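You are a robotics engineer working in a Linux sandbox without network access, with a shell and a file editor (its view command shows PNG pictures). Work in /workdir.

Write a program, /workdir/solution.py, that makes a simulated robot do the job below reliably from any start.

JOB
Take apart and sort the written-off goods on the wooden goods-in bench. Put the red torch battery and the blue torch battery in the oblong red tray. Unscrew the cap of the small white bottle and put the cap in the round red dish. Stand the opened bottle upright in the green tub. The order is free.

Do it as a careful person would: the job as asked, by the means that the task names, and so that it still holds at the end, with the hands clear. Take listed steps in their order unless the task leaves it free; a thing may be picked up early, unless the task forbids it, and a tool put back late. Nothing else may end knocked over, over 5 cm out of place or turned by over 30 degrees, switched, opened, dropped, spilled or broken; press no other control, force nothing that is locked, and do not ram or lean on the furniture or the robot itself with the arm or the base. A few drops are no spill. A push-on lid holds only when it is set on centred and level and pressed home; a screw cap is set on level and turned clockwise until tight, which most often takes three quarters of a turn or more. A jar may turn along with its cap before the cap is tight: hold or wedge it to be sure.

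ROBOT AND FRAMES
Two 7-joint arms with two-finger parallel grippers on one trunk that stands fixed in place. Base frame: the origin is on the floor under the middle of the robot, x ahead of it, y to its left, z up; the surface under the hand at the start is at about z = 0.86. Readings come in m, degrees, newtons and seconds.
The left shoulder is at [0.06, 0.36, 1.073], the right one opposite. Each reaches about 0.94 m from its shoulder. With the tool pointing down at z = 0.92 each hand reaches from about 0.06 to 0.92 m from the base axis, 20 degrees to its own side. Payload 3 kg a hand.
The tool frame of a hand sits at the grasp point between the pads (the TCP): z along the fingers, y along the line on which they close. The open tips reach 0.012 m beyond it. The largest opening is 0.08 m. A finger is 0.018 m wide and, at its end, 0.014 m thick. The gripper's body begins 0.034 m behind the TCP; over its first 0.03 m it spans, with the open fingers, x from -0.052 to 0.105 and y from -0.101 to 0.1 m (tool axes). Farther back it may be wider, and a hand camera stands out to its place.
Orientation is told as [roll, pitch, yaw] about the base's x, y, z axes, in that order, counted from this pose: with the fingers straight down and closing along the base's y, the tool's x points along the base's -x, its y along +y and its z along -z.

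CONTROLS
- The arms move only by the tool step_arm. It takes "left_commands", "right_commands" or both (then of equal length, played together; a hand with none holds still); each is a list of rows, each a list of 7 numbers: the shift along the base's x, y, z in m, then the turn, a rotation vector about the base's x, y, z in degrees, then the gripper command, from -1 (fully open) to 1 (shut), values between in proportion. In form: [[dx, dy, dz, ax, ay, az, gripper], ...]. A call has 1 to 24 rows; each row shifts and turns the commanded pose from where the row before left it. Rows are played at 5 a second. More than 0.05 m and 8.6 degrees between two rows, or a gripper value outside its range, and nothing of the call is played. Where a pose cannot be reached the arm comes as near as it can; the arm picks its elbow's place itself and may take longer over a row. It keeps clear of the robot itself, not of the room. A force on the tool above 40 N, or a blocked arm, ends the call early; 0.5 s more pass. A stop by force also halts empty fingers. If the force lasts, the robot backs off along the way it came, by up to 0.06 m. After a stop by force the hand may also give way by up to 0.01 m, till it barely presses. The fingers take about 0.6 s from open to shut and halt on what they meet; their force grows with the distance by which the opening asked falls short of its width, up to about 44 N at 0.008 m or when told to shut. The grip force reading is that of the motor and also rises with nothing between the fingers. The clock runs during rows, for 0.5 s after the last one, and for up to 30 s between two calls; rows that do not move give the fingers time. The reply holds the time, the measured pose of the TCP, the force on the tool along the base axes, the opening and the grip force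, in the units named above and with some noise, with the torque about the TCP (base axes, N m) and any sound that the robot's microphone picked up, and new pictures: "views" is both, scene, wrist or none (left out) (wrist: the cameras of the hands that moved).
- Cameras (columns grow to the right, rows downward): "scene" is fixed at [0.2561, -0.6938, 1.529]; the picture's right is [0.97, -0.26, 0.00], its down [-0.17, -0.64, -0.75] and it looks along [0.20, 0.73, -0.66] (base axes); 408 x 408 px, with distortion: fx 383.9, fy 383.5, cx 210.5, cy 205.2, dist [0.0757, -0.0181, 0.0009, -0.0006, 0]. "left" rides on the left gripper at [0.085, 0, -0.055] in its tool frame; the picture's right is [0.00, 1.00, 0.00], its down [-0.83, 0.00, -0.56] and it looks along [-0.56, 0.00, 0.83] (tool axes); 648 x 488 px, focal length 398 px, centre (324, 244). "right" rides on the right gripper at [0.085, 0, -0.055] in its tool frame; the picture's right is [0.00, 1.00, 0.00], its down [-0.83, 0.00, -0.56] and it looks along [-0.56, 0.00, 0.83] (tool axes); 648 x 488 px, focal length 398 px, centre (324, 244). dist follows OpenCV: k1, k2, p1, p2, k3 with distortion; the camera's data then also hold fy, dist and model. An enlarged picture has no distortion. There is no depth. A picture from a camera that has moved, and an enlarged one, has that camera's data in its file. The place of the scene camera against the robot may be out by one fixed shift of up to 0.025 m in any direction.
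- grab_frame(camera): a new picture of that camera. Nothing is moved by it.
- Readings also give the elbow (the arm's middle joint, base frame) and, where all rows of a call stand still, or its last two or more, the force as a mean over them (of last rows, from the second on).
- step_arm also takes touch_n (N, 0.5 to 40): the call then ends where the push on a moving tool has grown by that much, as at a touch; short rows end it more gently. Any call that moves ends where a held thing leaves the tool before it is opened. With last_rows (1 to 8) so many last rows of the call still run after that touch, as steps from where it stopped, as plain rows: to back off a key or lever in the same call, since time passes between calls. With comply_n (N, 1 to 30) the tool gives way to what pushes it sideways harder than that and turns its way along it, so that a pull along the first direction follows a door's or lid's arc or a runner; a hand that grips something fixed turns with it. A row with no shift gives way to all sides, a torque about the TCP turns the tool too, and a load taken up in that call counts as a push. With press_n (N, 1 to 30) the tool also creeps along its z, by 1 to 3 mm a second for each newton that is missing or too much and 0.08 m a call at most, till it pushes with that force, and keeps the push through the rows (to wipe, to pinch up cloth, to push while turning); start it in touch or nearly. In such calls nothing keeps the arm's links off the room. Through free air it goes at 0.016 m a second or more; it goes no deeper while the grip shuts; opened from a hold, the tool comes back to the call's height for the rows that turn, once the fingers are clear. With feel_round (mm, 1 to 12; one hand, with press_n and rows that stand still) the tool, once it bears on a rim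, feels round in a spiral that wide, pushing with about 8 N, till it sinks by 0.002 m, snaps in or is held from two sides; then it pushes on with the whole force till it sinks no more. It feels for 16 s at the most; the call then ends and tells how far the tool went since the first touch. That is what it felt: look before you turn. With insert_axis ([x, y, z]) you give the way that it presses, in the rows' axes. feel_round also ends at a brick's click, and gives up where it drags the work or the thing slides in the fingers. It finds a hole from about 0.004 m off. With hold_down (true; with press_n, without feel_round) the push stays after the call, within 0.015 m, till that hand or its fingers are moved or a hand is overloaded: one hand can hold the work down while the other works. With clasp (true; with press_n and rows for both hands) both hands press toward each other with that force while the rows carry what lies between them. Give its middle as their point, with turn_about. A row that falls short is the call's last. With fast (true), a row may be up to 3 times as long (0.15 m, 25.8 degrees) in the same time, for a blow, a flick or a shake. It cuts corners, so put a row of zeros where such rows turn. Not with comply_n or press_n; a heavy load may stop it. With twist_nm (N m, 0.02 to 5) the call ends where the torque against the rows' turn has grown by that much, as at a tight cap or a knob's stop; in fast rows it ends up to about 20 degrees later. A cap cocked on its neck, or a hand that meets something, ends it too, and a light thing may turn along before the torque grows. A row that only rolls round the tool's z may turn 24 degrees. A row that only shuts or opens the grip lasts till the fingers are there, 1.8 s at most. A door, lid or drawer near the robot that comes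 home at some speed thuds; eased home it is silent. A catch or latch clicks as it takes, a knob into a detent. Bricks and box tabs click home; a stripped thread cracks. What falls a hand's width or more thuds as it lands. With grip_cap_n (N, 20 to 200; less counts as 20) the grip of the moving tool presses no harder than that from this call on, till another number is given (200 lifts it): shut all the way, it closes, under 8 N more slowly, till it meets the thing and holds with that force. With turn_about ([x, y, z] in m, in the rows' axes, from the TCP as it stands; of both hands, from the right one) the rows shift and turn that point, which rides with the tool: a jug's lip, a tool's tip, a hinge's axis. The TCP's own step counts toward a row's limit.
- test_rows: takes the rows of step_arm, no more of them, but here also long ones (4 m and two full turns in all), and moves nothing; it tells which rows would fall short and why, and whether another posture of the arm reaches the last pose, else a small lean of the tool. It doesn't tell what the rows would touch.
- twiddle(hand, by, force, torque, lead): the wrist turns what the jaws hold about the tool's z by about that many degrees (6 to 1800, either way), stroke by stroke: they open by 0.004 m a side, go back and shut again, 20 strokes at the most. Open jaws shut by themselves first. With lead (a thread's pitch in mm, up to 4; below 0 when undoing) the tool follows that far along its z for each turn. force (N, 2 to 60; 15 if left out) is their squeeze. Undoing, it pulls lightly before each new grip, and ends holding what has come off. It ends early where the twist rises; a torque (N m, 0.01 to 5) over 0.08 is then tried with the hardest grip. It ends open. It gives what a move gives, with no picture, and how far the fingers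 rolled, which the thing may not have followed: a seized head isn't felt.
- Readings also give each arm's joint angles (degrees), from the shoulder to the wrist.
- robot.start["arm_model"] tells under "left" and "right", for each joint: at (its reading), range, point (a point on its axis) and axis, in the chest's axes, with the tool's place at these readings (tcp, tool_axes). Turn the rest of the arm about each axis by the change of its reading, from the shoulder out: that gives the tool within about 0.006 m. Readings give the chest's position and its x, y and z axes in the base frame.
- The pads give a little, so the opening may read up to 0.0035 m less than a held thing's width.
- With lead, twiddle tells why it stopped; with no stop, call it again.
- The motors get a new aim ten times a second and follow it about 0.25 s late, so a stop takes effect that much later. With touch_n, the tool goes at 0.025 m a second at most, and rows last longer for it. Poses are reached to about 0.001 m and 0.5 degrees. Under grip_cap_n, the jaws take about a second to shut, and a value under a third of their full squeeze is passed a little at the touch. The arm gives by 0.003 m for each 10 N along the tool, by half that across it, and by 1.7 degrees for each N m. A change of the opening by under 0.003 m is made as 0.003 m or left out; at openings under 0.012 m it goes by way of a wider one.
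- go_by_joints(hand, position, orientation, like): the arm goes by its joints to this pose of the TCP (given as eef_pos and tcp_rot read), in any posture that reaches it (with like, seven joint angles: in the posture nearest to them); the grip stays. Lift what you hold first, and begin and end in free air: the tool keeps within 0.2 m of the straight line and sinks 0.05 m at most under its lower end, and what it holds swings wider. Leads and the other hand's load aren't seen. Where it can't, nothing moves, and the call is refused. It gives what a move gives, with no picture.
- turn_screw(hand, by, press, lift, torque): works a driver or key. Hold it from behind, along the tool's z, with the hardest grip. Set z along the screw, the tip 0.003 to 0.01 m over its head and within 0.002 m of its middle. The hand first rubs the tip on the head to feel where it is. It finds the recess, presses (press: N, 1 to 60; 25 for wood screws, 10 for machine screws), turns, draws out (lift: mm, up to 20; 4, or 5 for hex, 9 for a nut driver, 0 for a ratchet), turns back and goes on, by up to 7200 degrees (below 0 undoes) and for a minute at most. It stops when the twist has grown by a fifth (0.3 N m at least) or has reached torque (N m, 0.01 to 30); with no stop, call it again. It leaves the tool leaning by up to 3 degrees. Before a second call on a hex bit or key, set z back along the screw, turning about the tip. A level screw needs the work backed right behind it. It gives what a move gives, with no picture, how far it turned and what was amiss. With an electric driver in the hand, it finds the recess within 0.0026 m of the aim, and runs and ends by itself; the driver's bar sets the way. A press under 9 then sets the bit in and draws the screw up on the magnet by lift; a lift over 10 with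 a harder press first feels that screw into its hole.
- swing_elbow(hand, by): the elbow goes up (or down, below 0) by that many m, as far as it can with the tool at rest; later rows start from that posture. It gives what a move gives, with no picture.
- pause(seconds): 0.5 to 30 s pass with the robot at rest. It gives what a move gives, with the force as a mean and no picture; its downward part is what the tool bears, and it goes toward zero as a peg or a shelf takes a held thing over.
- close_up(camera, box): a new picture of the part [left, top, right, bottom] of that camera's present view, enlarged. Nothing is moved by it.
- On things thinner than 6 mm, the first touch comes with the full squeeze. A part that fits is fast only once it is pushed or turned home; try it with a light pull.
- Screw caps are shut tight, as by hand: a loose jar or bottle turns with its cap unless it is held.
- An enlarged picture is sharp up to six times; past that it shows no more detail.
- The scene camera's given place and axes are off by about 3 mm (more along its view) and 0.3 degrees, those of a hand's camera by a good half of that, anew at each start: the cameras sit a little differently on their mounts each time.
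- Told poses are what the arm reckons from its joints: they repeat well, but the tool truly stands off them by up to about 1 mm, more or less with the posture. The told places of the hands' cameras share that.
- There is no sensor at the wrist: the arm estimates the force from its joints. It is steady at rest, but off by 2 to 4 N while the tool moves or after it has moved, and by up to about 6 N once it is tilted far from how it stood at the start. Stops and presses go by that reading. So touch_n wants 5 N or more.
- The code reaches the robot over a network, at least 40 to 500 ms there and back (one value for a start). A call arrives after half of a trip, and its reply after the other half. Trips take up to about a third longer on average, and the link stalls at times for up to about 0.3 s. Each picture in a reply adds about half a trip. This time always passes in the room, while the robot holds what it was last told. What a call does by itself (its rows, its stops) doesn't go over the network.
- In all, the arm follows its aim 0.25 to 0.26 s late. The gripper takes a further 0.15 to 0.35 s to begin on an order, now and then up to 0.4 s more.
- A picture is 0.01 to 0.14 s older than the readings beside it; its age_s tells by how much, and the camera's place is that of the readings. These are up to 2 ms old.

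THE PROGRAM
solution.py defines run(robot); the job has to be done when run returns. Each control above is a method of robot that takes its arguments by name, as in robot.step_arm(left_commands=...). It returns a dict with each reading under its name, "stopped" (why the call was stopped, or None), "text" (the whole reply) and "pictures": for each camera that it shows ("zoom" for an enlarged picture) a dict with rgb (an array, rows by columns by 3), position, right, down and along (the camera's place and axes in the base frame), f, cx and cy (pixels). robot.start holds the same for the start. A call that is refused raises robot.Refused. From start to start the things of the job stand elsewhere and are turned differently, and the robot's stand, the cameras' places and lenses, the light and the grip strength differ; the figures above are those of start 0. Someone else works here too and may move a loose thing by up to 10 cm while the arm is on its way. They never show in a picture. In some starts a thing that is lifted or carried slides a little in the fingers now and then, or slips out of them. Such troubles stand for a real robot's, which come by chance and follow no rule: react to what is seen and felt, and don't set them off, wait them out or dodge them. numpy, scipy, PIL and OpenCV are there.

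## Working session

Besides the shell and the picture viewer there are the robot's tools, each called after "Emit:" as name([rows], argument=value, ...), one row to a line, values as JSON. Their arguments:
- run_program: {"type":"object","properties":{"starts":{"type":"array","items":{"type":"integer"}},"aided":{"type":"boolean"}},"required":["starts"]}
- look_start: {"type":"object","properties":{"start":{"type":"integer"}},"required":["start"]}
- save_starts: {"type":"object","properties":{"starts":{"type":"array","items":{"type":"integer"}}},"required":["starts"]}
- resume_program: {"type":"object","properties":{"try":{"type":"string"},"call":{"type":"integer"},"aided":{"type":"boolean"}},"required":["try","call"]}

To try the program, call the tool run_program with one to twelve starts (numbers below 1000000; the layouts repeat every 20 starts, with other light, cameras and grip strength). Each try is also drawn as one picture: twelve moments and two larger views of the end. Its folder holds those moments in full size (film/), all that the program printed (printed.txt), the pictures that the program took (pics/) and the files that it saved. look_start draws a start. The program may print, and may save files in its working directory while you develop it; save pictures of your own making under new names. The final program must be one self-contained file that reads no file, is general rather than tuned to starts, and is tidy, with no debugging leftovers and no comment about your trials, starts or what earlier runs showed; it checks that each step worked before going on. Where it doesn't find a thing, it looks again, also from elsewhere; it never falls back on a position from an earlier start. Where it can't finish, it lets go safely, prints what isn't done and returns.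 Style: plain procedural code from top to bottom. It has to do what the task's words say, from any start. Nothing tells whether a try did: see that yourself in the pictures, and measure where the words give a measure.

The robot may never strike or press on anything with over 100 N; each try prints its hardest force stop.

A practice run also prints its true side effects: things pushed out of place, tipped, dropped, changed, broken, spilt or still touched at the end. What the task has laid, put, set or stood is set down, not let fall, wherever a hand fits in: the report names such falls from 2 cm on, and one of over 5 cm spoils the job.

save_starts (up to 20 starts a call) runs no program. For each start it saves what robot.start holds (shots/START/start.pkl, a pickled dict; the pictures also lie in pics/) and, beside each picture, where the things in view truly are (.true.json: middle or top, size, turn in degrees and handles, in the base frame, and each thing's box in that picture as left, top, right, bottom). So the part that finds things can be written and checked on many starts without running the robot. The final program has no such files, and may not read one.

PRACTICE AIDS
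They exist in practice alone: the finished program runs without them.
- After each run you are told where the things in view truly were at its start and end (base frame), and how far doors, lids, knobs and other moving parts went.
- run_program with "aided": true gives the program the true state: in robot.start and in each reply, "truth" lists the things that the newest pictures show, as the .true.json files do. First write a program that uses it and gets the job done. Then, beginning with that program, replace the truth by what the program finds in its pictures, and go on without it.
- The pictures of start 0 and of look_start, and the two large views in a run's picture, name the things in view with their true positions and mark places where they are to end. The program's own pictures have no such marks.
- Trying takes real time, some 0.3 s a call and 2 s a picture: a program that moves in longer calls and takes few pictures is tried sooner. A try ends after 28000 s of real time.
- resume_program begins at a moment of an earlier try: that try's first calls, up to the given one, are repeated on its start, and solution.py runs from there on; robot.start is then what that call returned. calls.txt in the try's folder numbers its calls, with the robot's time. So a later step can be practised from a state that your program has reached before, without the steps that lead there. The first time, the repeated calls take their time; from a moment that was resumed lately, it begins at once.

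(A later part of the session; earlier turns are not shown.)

```bash
cd /workdir && cat src/b_see.py && cat src/z_dev.py && cat build.sh && ls
```

```text
# ---------------------------------------------------------------- shapes

def make_shape(profile, colours, tint, oblong=None):
    """A solid from (radius, height) pairs, with a colour for each band between two of them.

    The tint is the colour by which it is first picked out. With oblong (width to length) its
    cross-section is a rounded rectangle.
    """
    count, power = (64, 14) if oblong else (24, 2)
    angle = np.arange(count) * 2 * np.pi / count
    unit = np.stack([np.cos(angle), np.sin(angle), 0 * angle], axis=1)
    unit = unit / (np.abs(unit) ** power).sum(axis=1, keepdims=True) ** (1 / power) * [1, oblong or 1, 1]
    radius, height = np.max(profile, axis=0)
    rings = np.array([unit * r + Z * (h - height / 2) for r, h in profile])
    rise = np.diff(rings, axis=0)
    shares = (0.2, 0.5, 0.8)
    spots = np.stack([rings[:-1] + share * rise for share in shares], axis=1)
    facets = np.cross(np.roll(spots, -1, axis=2) - np.roll(spots, 1, axis=2), rise[:, None])
    return {"rings": rings, "spots": spots.reshape(-1, 3), "facets": facets.reshape(-1, 3),
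            "colours": np.repeat(colours, len(shares) * count), "palette": sorted(set(colours)), "tint": tint,
            "radius": radius, "height": height, "oblong": oblong}


CELL = [(0, 0), (0.0164, 0), (0.0164, 0.0585), (0, 0.0585)]
LETTERS = np.mgrid[-0.01:0.01:9j, -0.01:0.01:9j, -0.022:0.022:15j].reshape(3, -1).T
BODY = [(0, 0), (0.0235, 0), (0.026, 0.004), (0.026, 0.062), (0.0225, 0.071), (0.0178, 0.077)]
SHAPES = {
    "red battery": make_shape(CELL, ["pale", "red", "pale"], "red"),
    "blue battery": make_shape(CELL, ["pale", "blue", "pale"], "blue"),
    "capped bottle": make_shape(BODY + [(0.0178, 0.081), (0.0215, 0.081), (0.0215, 0.098), (0, 0.098)],
                                ["pale"] * 9, "pale"),
    "open bottle": make_shape(BODY + [(0.0178, 0.086), (0, 0.086)], ["pale"] * 7, "pale"),
    "cap": make_shape([(0, 0), (0.021, 0), (0.021, 0.016), (0, 0.016)], ["pale"] * 3, "pale"),
    "dish": make_shape([(0, 0), (0.037, 0), (0.06, 0.035), (0, 0.035)], ["red"] * 3, "red"),
    "tray": make_shape([(0, 0), (0.098, 0), (0.099, 0.044), (0, 0.044)], ["red"] * 3, "red", 0.687),
    "tub": make_shape([(0, 0), (0.068, 0), (0.0695, 0.059), (0, 0.059)], ["green"] * 3, "green", 0.886),
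}


def turn(axis, degrees):
    return Rotation.from_rotvec(np.asarray(axis) * degrees, degrees=True).as_matrix()


def placed(thing, points):
    """Points of a thing's shape in the base frame. A thing is a dict with kind, middle and axes."""
    return points @ thing["axes"].T + thing["middle"]


def solid(thing, scale=1.0):
    return placed(thing, scale * SHAPES[thing["kind"]]["rings"].reshape(-1, 3))


def reshaped(thing, kind):
    """The same thing as another kind, with its foot at the same place."""
    growth = SHAPES[kind]["height"] - SHAPES[thing["kind"]]["height"]
    return dict(thing, kind=kind, middle=thing["middle"] + growth / 2 * thing["axes"][:, 2])


def is_upright(thing):
    return thing["axes"][2, 2] > 0.9


def heading(vector):
    return np.degrees(np.arctan2(vector[1], vector[0]))


def depth_inside(container, point):
    """How far a point lies inside a container's rim, seen from above; below 0 outside."""
    rim = placed(container, SHAPES[container["kind"]]["rings"][-2])[:, :2]
    return cv2.pointPolygonTest((rim * 1000).astype(np.float32), (point[0] * 1000, point[1] * 1000), True) / 1000


# ---------------------------------------------------------------- pictures

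def ramp(value, low, high):
    return np.clip((value - low) / (high - low), 0, 1)


def project(view, points):
    rays = points - view["position"]
    depth = np.maximum(rays @ view["along"], 0.01)
    return np.stack([view["cx"] + view["f"] * (rays @ view["right"]) / depth,
                     view["cy"] + view["f"] * (rays @ view["down"]) / depth], axis=-1)


def sample(image, pixels):
    pixels = np.atleast_2d(pixels).astype(np.float32)
    values = cv2.remap(image, pixels.reshape(-1, pixels.shape[-2], 2), None, cv2.INTER_LINEAR)
    return values.reshape(pixels.shape[:-1] + image.shape[2:])


def chroma_of(light):
    """Red and blue over green, from the logarithms of all three."""
    return light[..., [0, 2]] - light[..., [1]]


def bench_colour(picture):
    """The middle one of the colours that a picture shows on the bench, which is mostly bare wood."""
    rgb = sample(picture["rgb"], project(picture, np.mgrid[0.3:0.7:0.01, -0.5:0.5:0.01, BENCH:BENCH:1j].reshape(3, -1).T))
    return np.median(chroma_of(np.log(rgb[rgb.any(axis=1)] + 8.0)), axis=0)


def wood_colour(chroma, guess):
    """The commonest colour near the guess: the bench's wood, as this camera shows it."""
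    values = chroma[::4, ::4].reshape(-1, 2)
    for reach in (0.2, 0.12, 0.08, 0.08):
        near = values[np.linalg.norm(values - guess, axis=1) < reach]
        if len(near) > len(values) / 10:
            guess = np.median(near, axis=0)
    return guess


def make_view(picture, wood):
    """A picture with its colour maps, taken relative to the wood."""
    view = dict(picture)
    light = np.log(cv2.GaussianBlur(picture["rgb"].astype(np.float32), (0, 0), 0.8) + 8)
    chroma = chroma_of(light)
    view["light"], view["wood"] = light, wood_colour(chroma, wood)
    red, blue = np.moveaxis(chroma - view["wood"].astype(np.float32), -1, 0)
    redness, blueness = 0.85 * red + 0.52 * blue, 0.85 * blue - 0.52 * red
    view["blue"] = ramp(blue - 0.1 * np.maximum(red, 0), 0.42, 0.54)
    view["red"] = ramp(redness, 0.1, 0.24) * (1 - view["blue"])
    view["green"] = ramp(-redness, 0.1, 0.25)
    view["pale"] = ramp(blueness, 0.08, 0.2) * ramp(np.abs(redness), 0.25, 0.13) * (1 - view["blue"])
    around = cv2.morphologyEx(redness, cv2.MORPH_CLOSE, cv2.getStructuringElement(cv2.MORPH_ELLIPSE, (11, 11)))
    view["print"] = ramp(around - redness, 0.25, 0.45) * ramp(around, 0.4, 0.6) * (1 - view["blue"])
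    view["open"] = np.ones(redness.shape, np.float32)
    return view


def without(view, solids):
    """A view less what these solids cover, each given by points on it."""
    view = dict(view, open=view["open"].copy())
    for points in solids:
        cv2.fillConvexPoly(view["open"], cv2.convexHull(project(view, points).astype(np.int32)), 0)
    return view


def past_walls(view, thing, containers):
    """A view less those parts of the containers' walls that stand between the camera and a thing."""
    panels = []
    for box in containers if thing["kind"] not in CONTAINERS else []:
        foot, rim = placed(box, SHAPES[box["kind"]]["rings"][1:3])
        corners = np.stack([foot, rim, np.roll(rim, 1, axis=0), np.roll(foot, 1, axis=0)], axis=1)
        normals = np.cross(corners[:, 3] - foot, rim - foot)
        sides = [((point - foot) * normals).sum(axis=1) for point in (view["position"], thing["middle"])]
        panels += list(corners[sides[0] * sides[1] < 0])
    return without(view, panels)


def finger_solids(position, axes, width):
    """The two fingers of a hand, each as the corners of its tip and of its shank."""
    tip = [(x, y, z) for x in (-0.012, 0.012) for y in (-0.002, 0.018) for z in (-0.012, 0.014)]
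    shank = [(x, y, z) for x in (-0.014, 0.014) for y, z in ((0.006, 0), (0.019, 0.006), (0.01, -0.04), (0.04, -0.04))]
    return [position + ((np.array(part) + Y * width / 2) * [1, side, 1]) @ axes.T
            for part in (tip, shank) for side in (-1, 1)]


def rim_of(points):
    """For each of the rays from the origin, where it leaves the points' convex hull, and the outward direction there."""
    corners = cv2.convexHull(points.reshape(-1, 2).astype(np.float32))[:, 0]
    outward = (np.roll(corners, -1, axis=0) - corners)[:, ::-1] * [1, -1]
    outward /= np.linalg.norm(outward, axis=1, keepdims=True) + 1e-12
    slope = RAYS @ outward.T + 1e-12
    reach = (corners * outward).sum(axis=1) / slope
    leave = np.where(slope > 0, reach, np.inf)
    hit = leave.min(axis=1) > np.where(slope < 0, reach, 0).max(axis=1)
    return np.where(hit, leave.min(axis=1), 0), outward[leave.argmin(axis=1)]


def outline(view, thing):
    """Pixels round a thing's outline in a picture, the outward direction at each, and whether each is of use.

    Of no use is the metal end of a lying battery, which mirrors the bench. The side of a cap in a container
    takes on that colour, so there only its top counts.
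    """
    middle = project(view, thing["middle"])
    rings = project(view, placed(thing, SHAPES[thing["kind"]]["rings"])) - middle
    if thing["kind"] == "cap" and thing.get("inside") and is_upright(thing):
        middle, rings = middle + rings[-1, 0], rings[-2:] - rings[-1, 0]
    radius, outward = rim_of(rings[:len(BODY)])
    if "bottle" in thing["kind"]:
        top_radius, top_outward = rim_of(rings[len(BODY) - 1:])
        radius, outward = np.maximum(radius, top_radius), np.where((top_radius > radius)[:, None], top_outward, outward)
    useful = np.ones(len(RAYS), bool)
    end_on = (view["position"] - thing["middle"]) @ thing["axes"][:, 2]
    if "battery" in thing["kind"] and not is_upright(thing) and abs(end_on) > 0.04:
        useful = rim_of(rings[-2 if end_on > 0 else 1])[0] < radius - 0.5
    return middle + RAYS * radius[:, None], outward, useful


def border_match(view, thing):
    """How well a picture shows a border all along a thing's outline, and what share of that is in view."""
    pixels, outward, useful = outline(view, thing)
    scale = view["f"] / ((thing["middle"] - view["position"]) @ view["along"])
    steps = 0.8 + scale * np.array([0.0003, 0.0015, 0.004])
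    pairs = pixels + np.array([-steps, steps])[..., None, None] * outward
    seen = sample(view["open"], pairs).min(axis=0) * useful
    inner, outer = np.stack([sample(view[colour], pairs) for colour in SHAPES[thing["kind"]]["palette"]], axis=1)
    contrast = ramp(np.abs(np.diff(sample(view["light"], pairs), axis=0)[0]).max(axis=-1), 0.04, 0.2)
    alike = np.minimum((inner * outer).sum(axis=0), 1)
    border = np.maximum(np.minimum(inner.sum(axis=0), 1) - alike * (1 - 0.75 * contrast), 0)
    border, seen = (border * seen).mean(axis=0), seen.mean(axis=0)
    whole = border.sum() / max(seen.sum(), 1)
    weakest_third = ((THIRDS @ border + 4 * whole) / (THIRDS @ seen + 4)).min()
    return np.sqrt(whole * weakest_third), seen.mean()


def colour_match(view, thing):
    """How well a picture shows a thing's colours on the faces that are turned toward it.

    In a search each colour has to show in its own place; a thing that is expected there may show any of them.
    """
    shape = SHAPES[thing["kind"]]
    spots = placed(thing, shape["spots"])
    facing = np.maximum(((view["position"] - spots) * (shape["facets"] @ thing["axes"].T)).sum(axis=1), 0)
    spots = project(view, spots)
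    facing = facing * sample(view["open"], spots)
    doubt = 0.02 * facing.sum() + 1e-12
    shown = {colour: sample(view[colour], spots) for colour in shape["palette"]}
    bands = {colour: shape["colours"] == colour for colour in (shown if is_upright(thing) else [shape["tint"]])}
    if view.get("searched"):
        tests = [(facing * band, shown[colour]) for colour, band in bands.items()]
    else:
        tests = [(facing * sum(bands.values()), np.minimum(sum(shown.values()), 1))]
    return ramp(min((weight @ hits + 0.5 * doubt) / (weight.sum() + doubt) for weight, hits in tests), 0.0, 0.55)


def print_match(view, thing):
    """How well a picture shows the lettering that tells a lying red battery from the red containers."""
    if thing["kind"] != "red battery" or is_upright(thing) or not view.get("searched"):
        return 1.0
    spots = placed(thing, LETTERS)
    return ramp(sample(view["print"], project(view, spots)).mean(), 0.005, 0.04)


def match(view, thing):
    """How well a picture shows the thing in this pose, from 0 to 1."""
    if (thing["middle"] - view["position"]) @ view["along"] < 0.04:
        return 0.0
    border, shown = border_match(view, thing)
    return float((border * shown + UNSEEN * (1 - shown)) * colour_match(view, thing) * print_match(view, thing))


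def refine(view, thing, shifts, pivots, steps=STEPS):
    """Shift a thing along the shifts and turn it about the pivots till it matches best."""
    best = dict(thing, score=match(view, thing))
    for step in steps:
        moves = [(sign * step * np.asarray(way), np.eye(3)) for way in shifts for sign in (1, -1)]
        moves += [(0, turn(axis, sign * step * 1200)) for axis in pivots for sign in (1, -1)]
        for _ in range(12):
            before = best
            for shift, rotation in moves:
                trial = dict(best, middle=best["middle"] + shift, axes=rotation @ best["axes"])
                trial["score"] = match(view, trial)
                if trial["score"] > best["score"] + STICK * step:
                    best = trial
            if best is before:
                break
    return best


def likely_places(view, colour, radius, height, count):
    """Places on the bench over which a picture shows a patch of this colour and about this size."""
    cell = 0.004
    grid = np.stack(np.meshgrid(np.arange(0.15, 1.0, cell), np.arange(-0.8, 0.8, cell), indexing="ij"), axis=-1)
    pixels = project(view, np.dstack([grid, np.full(grid.shape[:2], BENCH + height)]))
    patch = sample(view[colour] * view["open"], pixels)
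    size = radius / cell
    middle = cv2.GaussianBlur(patch, (0, 0), 0.6 * size)
    merit = (middle - 0.7 * cv2.GaussianBlur(patch, (0, 0), 1.6 * size)) * (middle > 0.2)
    places = []
    while len(places) < count and merit.max() > 0.05:
        row, column = np.unravel_index(merit.argmax(), merit.shape)
        places.append(grid[row, column])
        cv2.circle(merit, (int(column), int(row)), int(0.55 * size), 0, -1)
    return places


def resting(kind, place, axes, containers):
    """A thing of this kind at rest on the bench, or on the floor of the container it is in."""
    shape = SHAPES[kind]
    inside = kind not in CONTAINERS and any(depth_inside(box, place) > 0.01 for box in containers)
    rise = shape["height"] / 2 if axes[2, 2] > 0.9 else shape["radius"]
    return {"kind": kind, "axes": axes, "inside": inside, "middle": np.array([*place[:2], BENCH + FLOOR * inside + rise])}


def settle(view, guess, containers, steps=STEPS):
    """The pose at rest, near a guess, that matches a picture best."""
    thing = resting(guess["kind"], guess["middle"], guess["axes"], containers)
    turns = SHAPES[thing["kind"]]["oblong"] or not is_upright(thing)
    return refine(past_walls(view, thing, containers), thing, [X, Y], [Z] if turns else [], steps)


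def follow(view, thing, containers):
    """The pose at rest, within a few centimetres of where a thing was, that matches a picture best."""
    span = np.arange(-2, 3) * 0.007
    guesses = [resting(thing["kind"], thing["middle"] + [x, y, 0], thing["axes"], containers) for x in span for y in span]
    clear = past_walls(view, thing, containers)
    merits = [match(clear, guess) - STICK * np.linalg.norm(guess["middle"] - thing["middle"]) for guess in guesses]
    return settle(view, guesses[np.argmax(merits)], containers)


def is_in_wall(thing, containers):
    return thing["kind"] not in CONTAINERS and any(-0.003 < depth_inside(box, thing["middle"]) < 0.017 for box in containers)


def search(view, kind, containers):
    """The poses at rest, standing and lying, in which a picture shows a thing of this kind best."""
    shape, view = SHAPES[kind], dict(view, searched=True)
    families = [[turn(Z, yaw) for yaw in range(0, 180, 15)] if shape["oblong"] else [np.eye(3)]]
    if kind not in CONTAINERS:
        ends = (0, 180) if "bottle" in kind else (0,)
        families += [[turn(Z, end + yaw) @ turn(Y, 90) for yaw in range(0, 180, 30)] for end in ends]
    places = likely_places(view, shape["tint"], shape["radius"], shape["height"] / 2, 90)
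    if "battery" in kind:
        places += likely_places(view, "pale", shape["radius"], shape["height"], 10)
    if kind == "red battery":
        view["lettered"] = ramp(cv2.GaussianBlur(view["print"], (0, 0), 10), 0, 0.06)
        places += likely_places(view, "lettered", shape["radius"], shape["radius"], 15)
    found = []
    for family in families:
        guesses = [resting(kind, place, axes, containers) for place in places for axes in family]
        guesses = [guess for guess in guesses if not is_in_wall(guess, containers)]
        guesses.sort(key=lambda guess: -np.prod(border_match(view, guess)) * colour_match(view, guess) * print_match(view, guess))
        rough = [settle(view, guess, containers, STEPS[:2]) for guess in guesses[:10]]
        rough.sort(key=lambda thing: -thing["score"])
        found += [thing for thing in rough if not is_in_wall(thing, containers)][:1]
    return [settle(view, thing, containers) for thing in found]

# ---- development wrapper
import pickle, sys, time, traceback
_real_run = run
_LOG = []
_OUT = open('dev.txt', 'w')
def _say(*a): print(*a, file=_OUT); _OUT.flush()
def _where():
    names=[f.name for f in traceback.extract_stack() if f.name in _FUNCS and f.name not in ('run','play','move','wait','set_opening','take_view','attempt','work_on')]
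    return '>'.join(names[-3:])
class _Spy:
    def __init__(s, r): s.r=r; s.start=r.start; s.Refused=r.Refused; s.n=0; _LOG.append(('start', r.start)); s.T={}; s.truth=r.start.get('truth',[]); s.t=0
    def __getattr__(s, name):
        def call(**kw):
            if s.n>900: raise SystemExit('too many calls')
            try: r=getattr(s.r,name)(**kw)
            except s.Refused as e: _say('REFUSED',name,e); raise
            s.n+=1; w=_where(); _LOG.append((w,r)); s.t=r.get('time',s.t)
            h=kw.get('hand') or kw.get('camera') or next((k[:-9] for k in kw if k.endswith('_commands')),None)
            extra=''.join(' ## '+l for l in r['text'].split('\n') if 'heard' in l or 'rolled' in l or 'strokes:' in l)
            if r.get('stopped'): extra+=' STOP '+r['stopped'][:75]
            if h and h+'_eef_pos' in r:
                _say(s.n,r['time'],w,h[0].upper(),r[h+'_eef_pos'],'yaw',round(r[h+'_tcp_rot'][2]),'F',r[h+'_contact_force'],'w',r[h+'_gripper_width'],'g',r[h+'_grasp_force'],'q',np.round(r[h+'_joint angles']).astype(int).tolist(),extra)
            elif extra: _say(s.n,name,extra)
            if r.get('truth'): s.truth=r['truth']
            return r
        return call
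_TN={'red battery':'torch battery','blue battery':'torch battery','bottle':'pill bottle','cap':'lid','dish':'ball dish','tray':'faulty goods tray','tub':'food waste tub'}
def _err(job,name,t):
    c=[x for x in job['robot'].truth if x['name']==_TN[name] and 'centre' in x]
    if not c: return ''
    m=t['middle']+(0.048-SHAPES[t['kind']]['height']/2)*t['axes'][:,2]*(name=='bottle')
    x=min(c,key=lambda x:np.linalg.norm(m-x['centre'])); return 'err %s tilt %s'%(((m-x['centre'])*1000).round().astype(int),x.get('tilt'))
def _desc(job,name,t): return ' '.join(map(str,(name,t['middle'].round(4),'U' if is_upright(t) else 'L%d'%heading(t['axes'][:,2]),round(t.get('score',0),2),_err(job,name,t))))
_note=note
def note(job, view, name, last):
    b=known(job).get(name); _note(job, view, name, last); t=known(job).get(name)
    _say('     note',_desc(job,name,t) if t is not b else name+' -')
_follow=follow; _last=[None]
def follow(*a): _last[0]=_follow(*a); return _last[0]
_track=track
def track(job, view, name, *a):
    try: off=_track(job, view, name, *a)
    except Mishap: _say('     track FAILED',_desc(job,name,_last[0])); raise
    _say('     track',_desc(job,name,_last[0]),'off %.1f'%(off*1000)); return off
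_refine=refine; _best=[None]
def refine(*a):
    t=_refine(*a)
    if _best[0] is None or t['score']>_best[0]['score']: _best[0]=t
    return t
_see=see_in_holder
def see_in_holder(job, top, holder):
    _best[0]=None
    try: _see(job, top, holder)
    finally:
        if _best[0]: _say('     in holder',_desc(job,'bottle',_best[0]),'axis',_best[0]['axes'][:,2].round(2))
_print=print; _R=[None]
def print(*a, **k):
    if not k:
        _print('PRINT',*a,file=_OUT)
        if str(a[0]).startswith('Done'): return
        a=('%.0f'%_R[0].t,)+a
    _print(*a, **k)
_FUNCS={k for k,v in globals().items() if callable(v) and not k.startswith('_')}
def run(robot):
    _R[0]=_Spy(robot)
    try: (globals().get('_test') or _real_run)(_R[0])
    except BaseException: _say(traceback.format_exc()); raise
    finally: pickle.dump(_LOG, open('log.pkl','wb'))
#!/bin/bash
cd /workdir; cat src/a_head.py src/b_see.py src/c_act.py > solution.py
if [ "$1" = dev ]; then cat src/z_dev.py $2 >> solution.py; fi
python3 -c "import ast;ast.parse(open('/workdir/solution.py').read())"; wc -l solution.py
bm.pkl
bm.py
build.sh
bv.py
casts.pkl
casts.py
clean_v3.py
col.py
crop.py
ed.py
ev.py
kin.py
lg.sh
mkset.py
mont.py
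ov.py
pics
runs
setA.pkl
shots
showf.py
solution.py
src
src_v1
src_v2
start0
summ.py
t_base.py
t_reach.py
t_s.py
tr.py
tr2.py
trk.py
tune.py
v
```

```bash
cd /workdir && grep -n "def is_done" src/c_act.py && sed -n '/^def is_done/,/^def aim/p' src/c_act.py; ls runs | tail -40; cat t_base.py t_s.py; cat lg.sh; cat ed.py
```

```text
288:def is_done(job, name):
def is_done(job, name):
    """Whether a thing has been set down, not let fall, and is in its container as it should be."""
    if name not in job["set down"] or not is_inside(job, name, GOAL[name]):
        return False
    return name != "bottle" or (is_upright(job["things"][name]) and not is_capped(job))


# ---------------------------------------------------------------- picking up and setting down

def obstacles(job, name):
    """Points on the known things other than this one; of a container, on its wall."""
    things = [thing for other, thing in known(job).items() if other != name]
    things += [carried(job, hand) for hand in SIDE if job["load"][hand] and not holds(job, hand, name)]
    points = [np.zeros((1, 3))]
    for thing in things:
        shape = SHAPES[thing["kind"]]
        if thing["kind"] in CONTAINERS:
            points += [placed(thing, ring) for ring in np.linspace(*shape["rings"][1:3], 5)]
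        else:
            points += [solid(thing), placed(thing, shape["spots"])]
    return np.vstack(points)


def room(points, place, yaw, opening, load_radius=0.0):
    """The gap that a hand, come down from above to this place, keeps from the points."""
    local = (points - place) @ tool_axes(yaw, 0)
    gaps = []
    for back, front, across, lowest in ((-0.01, 0.01, opening / 2 + 0.02, TIPS), (-0.052, 0.04, 0.102, -0.034),
                                        (0.0, 0.105, 0.025, -0.034)):
        gaps.append(np.max([back - local[:, 0], local[:, 0] - front, np.abs(local[:, 1]) - across,
                            local[:, 2] - lowest], axis=0).min())
    if load_radius:
        gaps.append(np.hypot(local[:, 0], local[:, 1]).min() - load_radius)
    return min(gaps)


def grips_on(name, thing):
    """The ways to grip a thing from above, each as place, yaw, width and a drawback in metres of room."""
    height, axis = SHAPES[thing["kind"]]["height"], thing["axes"][:, 2]
    if is_upright(thing):
        level, size = GRIP[thing["kind"]]
        return [(thing["middle"] + (level - height / 2) * Z, yaw, size, 0) for yaw in range(-180, 181, 15)]
    middle, yaws = thing["middle"] + 0.002 * Z, np.arange(-360, 361, 90)
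    if name == "bottle":
        return [(middle + (BODY_GRIP + shift - height / 2) * axis, heading(axis) + yaw, GRIP_ACROSS[name], abs(shift) / 3)
                for shift in (0, -0.01, 0.012, 0.024) for yaw in yaws[::4]]
    return ([(middle, heading(axis) + yaw, GRIP_ACROSS[name], 0) for yaw in yaws[::2]]
            + [(middle, heading(axis) + yaw, GRIP_ALONG[name], 0.012) for yaw in yaws[1::2]])


def plan_grip(job, hand, name, liked_yaw):
    """The grip on a thing that leaves most room and that the wrist allows: place, yaw, size, opening and gap."""
    thing, points = job["things"][name], obstacles(job, name)
    plans = []
    for place, wish, size, drawback in grips_on(name, thing):
        place = at_height(place, max(place[2], BENCH + FLOOR + TIPS + 0.001))
        yaw = np.clip(wish, *yaw_range(hand, place))
        gap = room(points, place, yaw, min(size + 0.026, WIDE))
        plans.append({"place": place, "yaw": yaw, "size": size, "gap": gap,
                      "opening": min(size + np.clip(0.018 + 2 * gap, 0.01, 0.026), WIDE),
                      "merit": min(gap, 0.015) - drawback - 0.002 * abs(yaw - wish) - 3e-5 * abs(yaw - liked_yaw)})
    return max(plans, key=lambda plan: plan["merit"])


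def close_on(job, hand, name, thing, size):
    """Shut the fingers on a thing, which they centre and square. If it is not of this width, open them again."""
    opening = job["opening"][hand]
    set_opening(job, hand, 0)
    wait(job)
    if abs(width(job, hand) - size) > 0.0035:
        set_opening(job, hand, opening)
        raise Mishap(f"the {hand} hand got no grip on the {name}")
    position, axes = tool_pose(job, hand)
    axis = thing["axes"][:, 2] @ axes
    squared = axis * ([0, 1, 0] if abs(axis[1]) > 0.7 else [1, 0, 1])
    squaring = Rotation.align_vectors([squared], [axis])[0].as_matrix()
    job["load"][hand] = {"name": name, "kind": thing["kind"], "width": width(job, hand),
                         "middle": (thing["middle"] - position) @ axes * [1, 0, 1], "axes": squaring @ axes.T @ thing["axes"]}
    job["set down"].discard(name)


def roll_free(job, hand, bottle):
    """Roll the lying bottle a little way out of a tight place, under the tips of the shut fingers."""
    shape = SHAPES[bottle["kind"]]
    belly = placed(bottle, (0.033 - shape["height"] / 2) * Z)
    across, points = np.cross(bottle["axes"][:, 2], Z), obstacles(job, "bottle")
    way = max((across, -across), key=lambda way: np.linalg.norm(points - belly - 0.02 * way, axis=1).min())
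    start = belly - 0.008 * way + (shape["radius"] + TIPS) * Z
    set_opening(job, hand, 0)
    move(job, hand, start + 0.01 * Z)
    move(job, hand, start - 0.006 * Z, pace=0.002, feel=True)
    play(job, hand, [np.zeros(6)] * 3 + [[*0.003 * way, 0, 0, 0]] * 12 + [np.zeros(6)] * 2, press_n=TOUCH)


def aim(job, hand, name, liked_yaw):
010_start9
011_start0
011_start1
011_start2
011_start5
011_start7
011_start8
012_start0
012_start1
012_start12
012_start2
012_start7
012_start9
013_start12
014_start12
015_start12
016_start11
016_start12
016_start16
016_start4
016_start7
016_start9
017_start11
017_start13
017_start15
017_start17
017_start18
017_start19
021_start1020
021_start1041
021_start1062
021_start1083
021_start1104
021_start1125
021_start1146
021_start1167
021_start1188
021_start1209
022_start1146
023_start1146

_POS={0: [0.511, 0.1577, 1.1462], 1: [0.6359, 0.1002, 1.1073], 2: [0.5799, 0.0992, 1.1053], 3: [0.5445, 0.0537, 1.2001], 4: [0.5745, 0.2657, 1.2015], 5: [0.4967, 0.1318, 1.1963], 6: [0.4725, 0.2412, 1.175], 7: [0.5665, 0.2739, 1.198], 8: [0.6185, 0.1461, 1.2038], 9: [0.6329, 0.1749, 1.1463], 10: [0.6172, 0.3237, 1.101], 11: [0.5036, 0.1631, 1.1196], 12: [0.4817, 0.3591, 1.1733], 13: [0.5791, 0.2741, 1.1459], 14: [0.5842, 0.2439, 1.2019], 15: [0.519, 0.1199, 1.2077], 16: [0.5749, 0.2675, 1.1783], 17: [0.5639, 0.3103, 1.1285], 18: [0.6331, 0.2538, 1.1809], 19: [0.6469, 0.2308, 1.1575]}
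def _layout(robot): return min(_POS,key=lambda i:np.linalg.norm(np.array(_POS[i])-robot.start['left_eef_pos']))
_F=[None]
def _drop(job,hand):
    _say('INJECT',_F[0],hand); _F[0]=None
    job['robot'].step_arm(**{hand+'_commands':[[0]*6+[-1]]*3}); job['now'].update(job['robot'].step_arm(**{hand+'_commands':[[0]*6+[1]]*5}))
    check_holds(job)
_put=put
def put(job,hand,target):
    n=job['load'][hand]['name']
    if _F[0] and _F[0][0]==n:
        what=_F[0][1]
        if what=='at':
            box=job['things'][target]['middle']; p=np.array([box[0]+_F[0][2],box[1]+_F[0][3],BENCH+_F[0][4]+hang(job,hand)])
            travel(job,hand,p,_F[0][5] if len(_F[0])>5 else 0,_F[0][6] if len(_F[0])>6 else 0); _drop(job,hand)
        if what=='holder': _drop(job,OTHER[hand])
    _put(job,hand,target)
_hand_over=hand_over
def hand_over(job,top,holder):
    if _F[0] and _F[0][0]=='capped':
        p=tool_pose(job,top)[0]; travel(job,top,np.array([p[0]+_F[0][1],p[1]+_F[0][2],BENCH+_F[0][3]+hang(job,top)]),_F[0][4],_F[0][5]); _drop(job,top)
    _hand_over(job,top,holder)
def _test(robot):
    _F[0]=_SCEN.get(_layout(robot)); print('scenario',_F[0]); _real_run(robot)
_SCEN={7:('red battery','at',-0.03,0.0,0.1,30,30),9:('capped',0.0,-0.09,0.06,-70,-18),4:('capped',0.03,0.03,0.07,20,25),16:('bottle','at',0.0,0.0,0.075,0,-15)}
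#!/bin/bash
# compact log view: lg.sh run from-regex count
sed -e 's/ q \[[^]]*\]//' -e 's/  */ /g' -e 's/stopped in //' -e 's/the force on the tool changed.*/touch/' -e 's/sort_bottle/sb/' -e 's/sort_away/sa/' $1/dev.txt | grep -v -E '^[0-9]+ [0-9.]+ [a-z_>]*(park|travel|rise|turn_down|turn_level) [^S]*$' | sed -n "/$2/,\$p" | head -${3:-30} | cut -c1-150
def edit(p,pairs):
    s=open(p).read()
    for a,b in pairs:
        assert s.count(a)==1,(p,a,s.count(a))
        s=s.replace(a,b)
    open(p,'w').write(s)
def func(p,name,new):
    import re
    s=open(p).read(); m=re.search(r'^def %s\(.*?(?=^\n\n|\Z)'%name,s,re.S|re.M); assert m,name
    open(p,'w').write(s[:m.start()]+new.strip('\n')+'\n'+s[m.end():])
A,B,C,D='src/a_head.py','src/b_see.py','src/c_act.py','src/z_dev.py'
```

```bash
cd /workdir && d=$(ls -d runs/*1146* | head -1); echo $d; ls $d $d/pics | head -80; cat $d/calls.txt | sed -n 20,55p | cut -c1-260
```

```text
runs/021_start1146
runs/021_start1146:
calls.txt
film
film.png
pics
printed.txt
solution.py

runs/021_start1146/pics:
000_left.json
000_left.png
000_right.json
000_right.png
000_scene.json
000_scene.png
005_left.json
005_left.png
010_right.json
010_right.png
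014_right.json
014_right.png
019_right.json
019_right.png
024_right.json
024_right.png
050_right.json
050_right.png
054_right.json
054_right.png
065_right.json
065_right.png
069_right.json
069_right.png
072_right.json
072_right.png
076_right.json
076_right.png
079_right.json
079_right.png
083_right.json
083_right.png
086_right.json
086_right.png
103_right.json
103_right.png
107_right.json
107_right.png
118_right.json
118_right.png
121_right.json
121_right.png
126_left.json
126_left.png
130_right.json
130_right.png
135_left.json
135_left.png
139_right.json
139_right.png
144_left.json
144_left.png
148_right.json
148_right.png
152_left.json
152_left.png
157_right.json
157_right.png
163_left.json
163_left.png
169_left.json
169_left.png
173_left.json
173_left.png
180_left.json
180_left.png
184_left.json
184_left.png
195_left.json
195_left.png
198_left.json
20 33.8 s step_arm
21 34.9 s pause
22 37.0 s step_arm
23 39.2 s step_arm
24 42.4 s step_arm
25 45.6 s step_arm
26 47.5 s step_arm
27 48.3 s step_arm
28 51.4 s step_arm
29 53.8 s step_arm
30 54.9 s pause
31 56.0 s step_arm
32 80.1 s twiddle
33 82.3 s step_arm
34 87.7 s step_arm
35 90.0 s step_arm
36 93.5 s step_arm
37 94.6 s pause
38 94.8 s grab_frame
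39 95.7 s step_arm
40 97.1 s step_arm
41 98.3 s pause
42 98.4 s grab_frame
43 102.6 s step_arm
44 104.0 s step_arm
45 105.5 s step_arm
46 107.3 s step_arm
47 108.7 s step_arm
48 110.9 s step_arm
49 112.3 s step_arm
50 113.4 s pause
51 113.5 s grab_frame
52 115.5 s step_arm
53 116.6 s pause
54 116.7 s grab_frame
55 119.2 s step_arm
```

```bash
cd /workdir && for f in runs/01[1-7]_*/dev.txt; do grep -B1 -A1 "rolled\|strokes:" $f | sed -e 's/ q \[[^]]*\]//' | cut -c1-330 | sed "s|^|$(basename $(dirname $f)) |" ; done | grep -v '^[^ ]* --' | cut -c1-300 | head -70; cat runs/023_start1146/printed.txt | cut -c1-300; cat runs/023_start1146/solution.py | tail -40
```

```text
011_start0 32 54.0 sort_bottle>unscrew L [0.4691, -0.0975, 1.0548] yaw -84 F [-0.6, -1.0, 0.5] w 0.0497 g 23.6 
011_start0 33 77.9 sort_bottle>unscrew R [0.4695, -0.099, 1.1332] yaw -140 F [0.2, -0.1, 0.0] w 0.0431 g 21.7  ## fingers rolled: -400.0 ## strokes: 3 STOP it has come off its thread and is still held
011_start0 34 80.2 sort_bottle>unscrew R [0.4693, -0.0991, 1.1638] yaw -140 F [1.0, 1.2, -0.2] w 0.0431 g 21.9 
011_start1 32 50.8 sort_bottle>unscrew L [0.4693, -0.1478, 1.0538] yaw -39 F [1.7, -4.4, 0.5] w 0.05 g 24.9 
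011_start1 33 75.1 sort_bottle>unscrew R [0.4677, -0.1499, 1.1345] yaw -140 F [0.6, -0.9, -2.8] w 0.0437 g 21.6  ## fingers rolled: -400.0 ## strokes: 3 STOP it has come off its thread and is still held
011_start1 34 77.3 sort_bottle>unscrew R [0.4677, -0.1502, 1.1644] yaw -140 F [0.4, -1.5, -1.9] w 0.0437 g 21.1 
011_start2 32 57.5 sort_bottle>unscrew L [0.471, -0.0979, 1.0536] yaw 24 F [3.0, 0.0, -0.3] w 0.0499 g 24.0 
011_start2 33 81.5 sort_bottle>unscrew R [0.4713, -0.0988, 1.1334] yaw -140 F [-0.2, -0.9, -0.2] w 0.0437 g 26.2  ## fingers rolled: -400.0 ## strokes: 3 STOP it has come off its thread and is still held
011_start2 34 83.4 sort_bottle>unscrew R [0.4712, -0.0989, 1.1578] yaw -140 F [0.9, -1.5, -0.2] w 0.0335 g 0.1  STOP stopped in row 7 (right hand): the held thing left the tool; the commanded 
011_start2 45 105.6 sort_bottle>unscrew L [0.4702, -0.0983, 1.0543] yaw -141 F [1.5, -0.5, 1.1] w 0.0488 g 46.2 
011_start2 46 142.3 sort_bottle>unscrew R [0.4714, -0.0996, 1.1403] yaw -114 F [0.5, -2.7, -0.7] w 0.0425 g 51.7  ## fingers rolled: -340.0 ## strokes: 6 STOP it has come off its thread and is still held
011_start2 47 144.8 sort_bottle>unscrew R [0.4714, -0.0998, 1.1706] yaw -114 F [2.0, -1.8, -0.1] w 0.0429 g 27.4 
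011_start5 32 60.4 sort_bottle>unscrew L [0.5194, -0.0989, 1.0544] yaw -3 F [5.9, -5.2, -1.1] w 0.0504 g 22.1 
011_start5 33 84.0 sort_bottle>unscrew R [0.5202, -0.1034, 1.1329] yaw -150 F [0.2, 1.8, -0.8] w 0.0428 g 23.4  ## fingers rolled: -390.0 ## strokes: 3 STOP it has come off its thread and is still held
011_start5 34 86.4 sort_bottle>unscrew R [0.5202, -0.1036, 1.1632] yaw -150 F [-0.3, -0.4, -2.7] w 0.0428 g 24.0 
011_start7 32 50.8 sort_bottle>unscrew L [0.5688, -0.0462, 1.0545] yaw -33 F [-0.4, 0.4, -1.6] w 0.0496 g 25.3 
011_start7 33 74.8 sort_bottle>unscrew R [0.5697, -0.0489, 1.1325] yaw -140 F [1.4, -0.2, -1.3] w 0.0434 g 22.4  ## fingers rolled: -400.0 ## strokes: 3 STOP it has come off its thread and is still held
011_start7 34 77.0 sort_bottle>unscrew R [0.5701, -0.0494, 1.1636] yaw -140 F [0.8, 0.0, -0.6] w 0.0434 g 22.3 
011_start8 32 59.8 sort_bottle>unscrew L [0.4702, -0.1009, 1.0552] yaw 135 F [-0.1, 0.2, 0.8] w 0.05 g 22.5 
011_start8 33 84.3 sort_bottle>unscrew R [0.4685, -0.1008, 1.1339] yaw -140 F [-1.0, -0.9, 0.3] w 0.0436 g 25.1  ## fingers rolled: -400.0 ## strokes: 3 STOP it has come off its thread and is still held
011_start8 34 86.8 sort_bottle>unscrew R [0.4686, -0.1009, 1.1643] yaw -140 F [-1.1, 0.7, -0.2] w 0.0436 g 24.5 
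012_start0 31 56.6 sort_bottle>unscrew L [0.468, -0.0966, 1.0546] yaw 77 F [-2.1, 0.6, -0.7] w 0.0497 g 24.5 
012_start0 32 80.5 sort_bottle>unscrew R [0.4683, -0.0986, 1.1327] yaw -140 F [0.3, -0.3, -0.6] w 0.0431 g 22.1  ## fingers rolled: -400.0 ## strokes: 3 STOP it has come off its thread and is still held
012_start0 33 82.8 sort_bottle>unscrew R [0.4682, -0.0988, 1.1632] yaw -140 F [-1.8, 1.6, 1.5] w 0.0431 g 22.3 
012_start1 31 52.8 sort_bottle>unscrew L [0.4699, -0.147, 1.0556] yaw 111 F [1.8, -2.1, -0.2] w 0.0496 g 25.0 
012_start1 32 77.0 sort_bottle>unscrew R [0.4684, -0.1502, 1.1338] yaw -140 F [0.2, 0.9, -3.4] w 0.0437 g 21.4  ## fingers rolled: -400.0 ## strokes: 3 STOP it has come off its thread and is still held
012_start1 33 79.1 sort_bottle>unscrew R [0.4685, -0.1502, 1.1641] yaw -140 F [1.4, 0.4, -3.3] w 0.0437 g 21.8 
012_start12 51 90.5 sort_bottle>unscrew L [0.5638, 0.053, 1.0544] yaw -72 F [1.0, -2.1, -0.9] w 0.0499 g 24.6 
012_start12 52 115.5 sort_bottle>unscrew R [0.5631, 0.0516, 1.133] yaw -110 F [-0.5, 3.2, -1.2] w 0.0432 g 22.1  ## fingers rolled: -430.0 ## strokes: 3 STOP it has come off its thread and is still held
012_start12 53 117.7 sort_bottle>unscrew R [0.5626, 0.0518, 1.1642] yaw -110 F [2.6, 2.4, -0.7] w 0.0432 g 21.8 
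012_start2 31 59.0 sort_bottle>unscrew L [0.47, -0.0971, 1.0547] yaw 0 F [1.3, -0.7, -0.2] w 0.0499 g 23.7 
012_start2 32 83.2 sort_bottle>unscrew R [0.4699, -0.0977, 1.1339] yaw -140 F [-0.2, 0.1, -0.4] w 0.0437 g 26.4  ## fingers rolled: -400.0 ## strokes: 3 STOP it has come off its thread and is still held
012_start2 33 85.6 sort_bottle>unscrew R [0.47, -0.0976, 1.1649] yaw -140 F [-0.1, -0.8, 0.9] w 0.0437 g 26.1 
012_start7 31 52.9 sort_bottle>unscrew L [0.5685, -0.0465, 1.0546] yaw 148 F [-1.0, 0.1, -1.1] w 0.0499 g 25.2 
012_start7 32 77.0 sort_bottle>unscrew R [0.5692, -0.0461, 1.1324] yaw -140 F [0.1, 0.6, -0.2] w 0.0434 g 22.6  ## fingers rolled: -400.0 ## strokes: 3 STOP it has come off its thread and is still held
012_start7 33 79.2 sort_bottle>unscrew R [0.5695, -0.0461, 1.1626] yaw -140 F [0.5, 0.0, -1.5] w 0.0434 g 22.6 
016_start11 31 55.8 sort_bottle>unscrew L [0.4672, -0.0993, 1.0546] yaw 15 F [-1.3, -1.9, -1.7] w 0.0493 g 41.1 
016_start11 32 80.0 sort_bottle>unscrew R [0.4673, -0.1023, 1.1333] yaw -140 F [-1.0, 0.0, -0.2] w 0.0434 g 22.7  ## fingers rolled: -400.0 ## strokes: 3 STOP it has come off its thread and is still held
016_start11 33 82.2 sort_bottle>unscrew R [0.4671, -0.1023, 1.1639] yaw -140 F [0.4, -1.4, -1.1] w 0.0431 g 26.1 
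016_start12 31 55.7 sort_bottle>unscrew L [0.5652, 0.0531, 1.0555] yaw 60 F [1.5, -0.2, 0.7] w 0.0487 g 49.3 
016_start12 32 80.1 sort_bottle>unscrew R [0.5658, 0.0501, 1.1336] yaw -110 F [-0.2, 3.4, -0.2] w 0.0432 g 21.2  ## fingers rolled: -430.0 ## strokes: 3 STOP it has come off its thread and is still held
016_start12 33 82.3 sort_bottle>unscrew R [0.5653, 0.0501, 1.1642] yaw -110 F [0.9, -0.1, -3.4] w 0.0432 g 21.3 
016_start16 31 54.3 sort_bottle>unscrew L [0.4699, -0.0498, 1.0546] yaw 169 F [-1.5, 1.1, 0.2] w 0.0493 g 38.9 
016_start16 32 77.8 sort_bottle>unscrew R [0.4697, -0.0518, 1.1336] yaw -140 F [-1.2, -0.6, 1.5] w 0.0436 g 25.2  ## fingers rolled: -400.0 ## strokes: 3 STOP it has come off its thread and is still held
016_start16 33 80.0 sort_bottle>unscrew R [0.4696, -0.0518, 1.1643] yaw -140 F [0.8, -0.6, -0.7] w 0.0436 g 25.2 
016_start4 56 113.2 sort_bottle>unscrew L [0.4694, -0.0521, 1.0537] yaw 83 F [5.0, 1.9, 2.8] w 0.0486 g 40.7 
016_start4 57 137.1 sort_bottle>unscrew R [0.4696, -0.0547, 1.1363] yaw -140 F [0.7, -0.9, 0.4] w 0.0432 g 22.5  ## fingers rolled: -400.0 ## strokes: 3 STOP it has come off its thread and is still held
016_start4 58 139.5 sort_bottle>unscrew R [0.4694, -0.0549, 1.1668] yaw -140 F [1.2, -1.0, 0.6] w 0.0432 g 21.5 
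016_start7 31 53.2 sort_bottle>unscrew L [0.5685, -0.0455, 1.0551] yaw -57 F [-0.6, 1.0, -0.9] w 0.049 g 41.3 
016_start7 32 77.2 sort_bottle>unscrew R [0.569, -0.0499, 1.1332] yaw -140 F [0.3, -0.3, -0.7] w 0.0437 g 22.8  ## fingers rolled: -400.0 ## strokes: 3 STOP it has come off its thread and is still held
016_start7 33 79.4 sort_bottle>unscrew R [0.5689, -0.0499, 1.1645] yaw -140 F [0.9, 0.6, -0.7] w 0.0437 g 22.2 
017_start11 31 59.0 sort_bottle>unscrew L [0.4674, -0.0997, 1.0552] yaw 38 F [0.8, -2.3, -1.1] w 0.0496 g 41.6 
017_start11 32 83.1 sort_bottle>unscrew R [0.4674, -0.1001, 1.1337] yaw -140 F [-0.4, -0.9, -1.7] w 0.0434 g 22.9  ## fingers rolled: -400.0 ## strokes: 3 STOP it has come off its thread and is still held
017_start11 33 85.8 sort_bottle>unscrew R [0.4673, -0.0999, 1.1646] yaw -140 F [-1.0, 0.6, -1.2] w 0.0428 g 25.7 
017_start13 31 57.3 sort_bottle>unscrew L [0.4672, -0.048, 1.0555] yaw -166 F [2.1, 2.4, -0.5] w 0.0488 g 47.9 
017_start13 32 81.8 sort_bottle>unscrew R [0.4672, -0.0504, 1.1325] yaw -140 F [0.7, -1.0, -0.2] w 0.0437 g 21.4  ## fingers rolled: -400.0 ## strokes: 3 STOP it has come off its thread and is still held
017_start13 33 84.0 sort_bottle>unscrew R [0.4673, -0.0503, 1.1639] yaw -140 F [1.1, -0.5, -0.2] w 0.0437 g 21.4 
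017_start15 31 60.4 sort_bottle>unscrew L [0.4696, -0.0949, 1.0555] yaw 10 F [3.6, -1.0, -1.3] w 0.0493 g 46.2 
017_start15 32 84.5 sort_bottle>unscrew R [0.4684, -0.0965, 1.134] yaw -140 F [0.8, -0.4, 1.6] w 0.0437 g 26.0  ## fingers rolled: -400.0 ## strokes: 3 STOP it has come off its thread and is still held
017_start15 33 86.9 sort_bottle>unscrew R [0.4682, -0.0965, 1.1648] yaw -140 F [-0.6, 0.1, 2.7] w 0.0437 g 25.7 
017_start17 39 76.8 sort_bottle>unscrew L [0.4668, 0.0022, 1.0561] yaw -26 F [-1.6, 2.6, 0.2] w 0.0488 g 46.3 
017_start17 40 100.9 sort_bottle>unscrew R [0.467, -0.0008, 1.1328] yaw -140 F [-1.2, 0.4, -0.7] w 0.0436 g 26.1  ## fingers rolled: -400.0 ## strokes: 3 STOP it has come off its thread and is still held
017_start17 41 103.1 sort_bottle>unscrew R [0.4671, -0.001, 1.1634] yaw -140 F [-1.0, -0.4, -2.2] w 0.0436 g 25.5 
017_start18 31 55.4 sort_bottle>unscrew L [0.5695, -0.0026, 1.0543] yaw 76 F [-0.6, 2.1, -1.2] w 0.0486 g 49.5 
017_start18 32 79.6 sort_bottle>unscrew R [0.5693, -0.0055, 1.1338] yaw -130 F [-0.8, 0.2, -0.2] w 0.0432 g 21.8  ## fingers rolled: -410.0 ## strokes: 3 STOP it has come off its thread and is still held
017_start18 33 81.8 sort_bottle>unscrew R [0.5694, -0.0051, 1.1648] yaw -130 F [-2.3, 0.2, -0.6] w 0.0432 g 21.9 
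017_start19 31 66.2 sort_bottle>unscrew L [0.5713, -0.0457, 1.0554] yaw 171 F [2.0, 3.5, 0.0] w 0.0489 g 45.0 
017_start19 32 90.4 sort_bottle>unscrew R [0.5706, -0.0477, 1.1342] yaw -140 F [1.4, 1.0, -0.8] w 0.0435 g 25.0  ## fingers rolled: -400.0 ## strokes: 3 STOP it has come off its thread and is still held
017_start19 33 92.9 sort_bottle>unscrew R [0.5707, -0.0481, 1.1646] yaw -140 F [0.2, 0.4, -1.2] w 0.0435 g 25.1 
start [0.5694, -0.0521, 1.1338] -140.4 [-0.1, -0.2, -1.1] 0.03 0.0429 23.2 [([0.57, -0.053, 1.081], -180.0, 0), ([0.57, -0.052, 1.132], -140.0, 1)] it has come off its thread and is still held
9, 1.3769]
chest position: [0.0003, -0.0, 1.073]
chest axes: [[1.0, 0.0, 0.0], [0.0, 1.0, 0.0], [0.0, 0.0, 1.0]]
fingers rolled: -400.0
strokes: 3
stopped: it has come off its thread and is still held
open [0.5691, -0.0518, 1.1336] -140.4 [-1.7, 0.9, -1.4] 0.06 0.0508 0.1 [([0.57, -0.054, 1.081], -180.0, 1), ([0.573, -0.055, 1.132], -140.0, 0)] 
open more [0.5682, -0.0509, 1.1333] -140.4 [-3.4, 1.9, -1.7] 0.06 0.0594 0.0 [([0.571, -0.055, 1.081], -179.0, 3), ([0.574, -0.057, 1.132], -140.0, 1)] 
twist [0.5692, -0.0512, 1.1346] -100.1 [0.8, -0.1, -1.2] -0.07 0.0597 0.0 [([0.57, -0.054, 1.081], -179.0, 3), ([0.571, -0.056, 1.126], -108.0, 3)] 
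twist [0.5701, -0.0521, 1.1338] -140.4 [2.5, -2.3, -1.3] 0.09 0.0597 0.1 [([0.57, -0.054, 1.081], -179.0, 3), ([0.571, -0.056, 1.126], -108.0, 3)] 
up [0.5699, -0.0517, 1.1644] -140.3 [1.6, -2.8, -1.2] -0.09 0.0597 0.2 [([0.57, -0.054, 1.081], -179.0, 3), ([0.571, -0.056, 1.126], -108.0, 3)] 
import numpy as np, cv2
def show(tag,r):
    b=[(t['centre'],t['yaw'],t['tilt']) for t in r.get('truth',[]) if t['name'] in('lid','pill bottle') and 'centre' in t]
    print(tag,r['right_eef_pos'],r['right_tcp_rot'][2],r['right_contact_force'],r['right_moment'][2],r['right_gripper_width'],r['right_grasp_force'],b,(r['stopped'] or '')[:60])
def g(w): return 1-2*w/0.08
def run(robot):
    show('start',robot.start); print(robot.start['text'][-200:])
    def mv(tag,d=(0,0,0),a=0,w=0.0515,n=2,**k): show(tag,robot.step_arm(right_commands=[[d[0]/n,d[1]/n,d[2]/n,0,0,a/n,g(w)]]*n,**k))
    mv('open')
    mv('open more',w=0.06)
    r=robot.close_up(camera='right',box=[130,280,520,488]); cv2.imwrite('z.png',r['pictures']['zoom']['rgb'][...,::-1])
    mv('twist',a=40,n=8,w=0.06); mv('twist',a=-40,n=8,w=0.06)
    mv('up',(0,0,0.03),n=6,w=0.06,touch_n=8)
    r=robot.close_up(camera='right',box=[130,280,520,488]); cv2.imwrite('z2.png',r['pictures']['zoom']['rgb'][...,::-1])
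```

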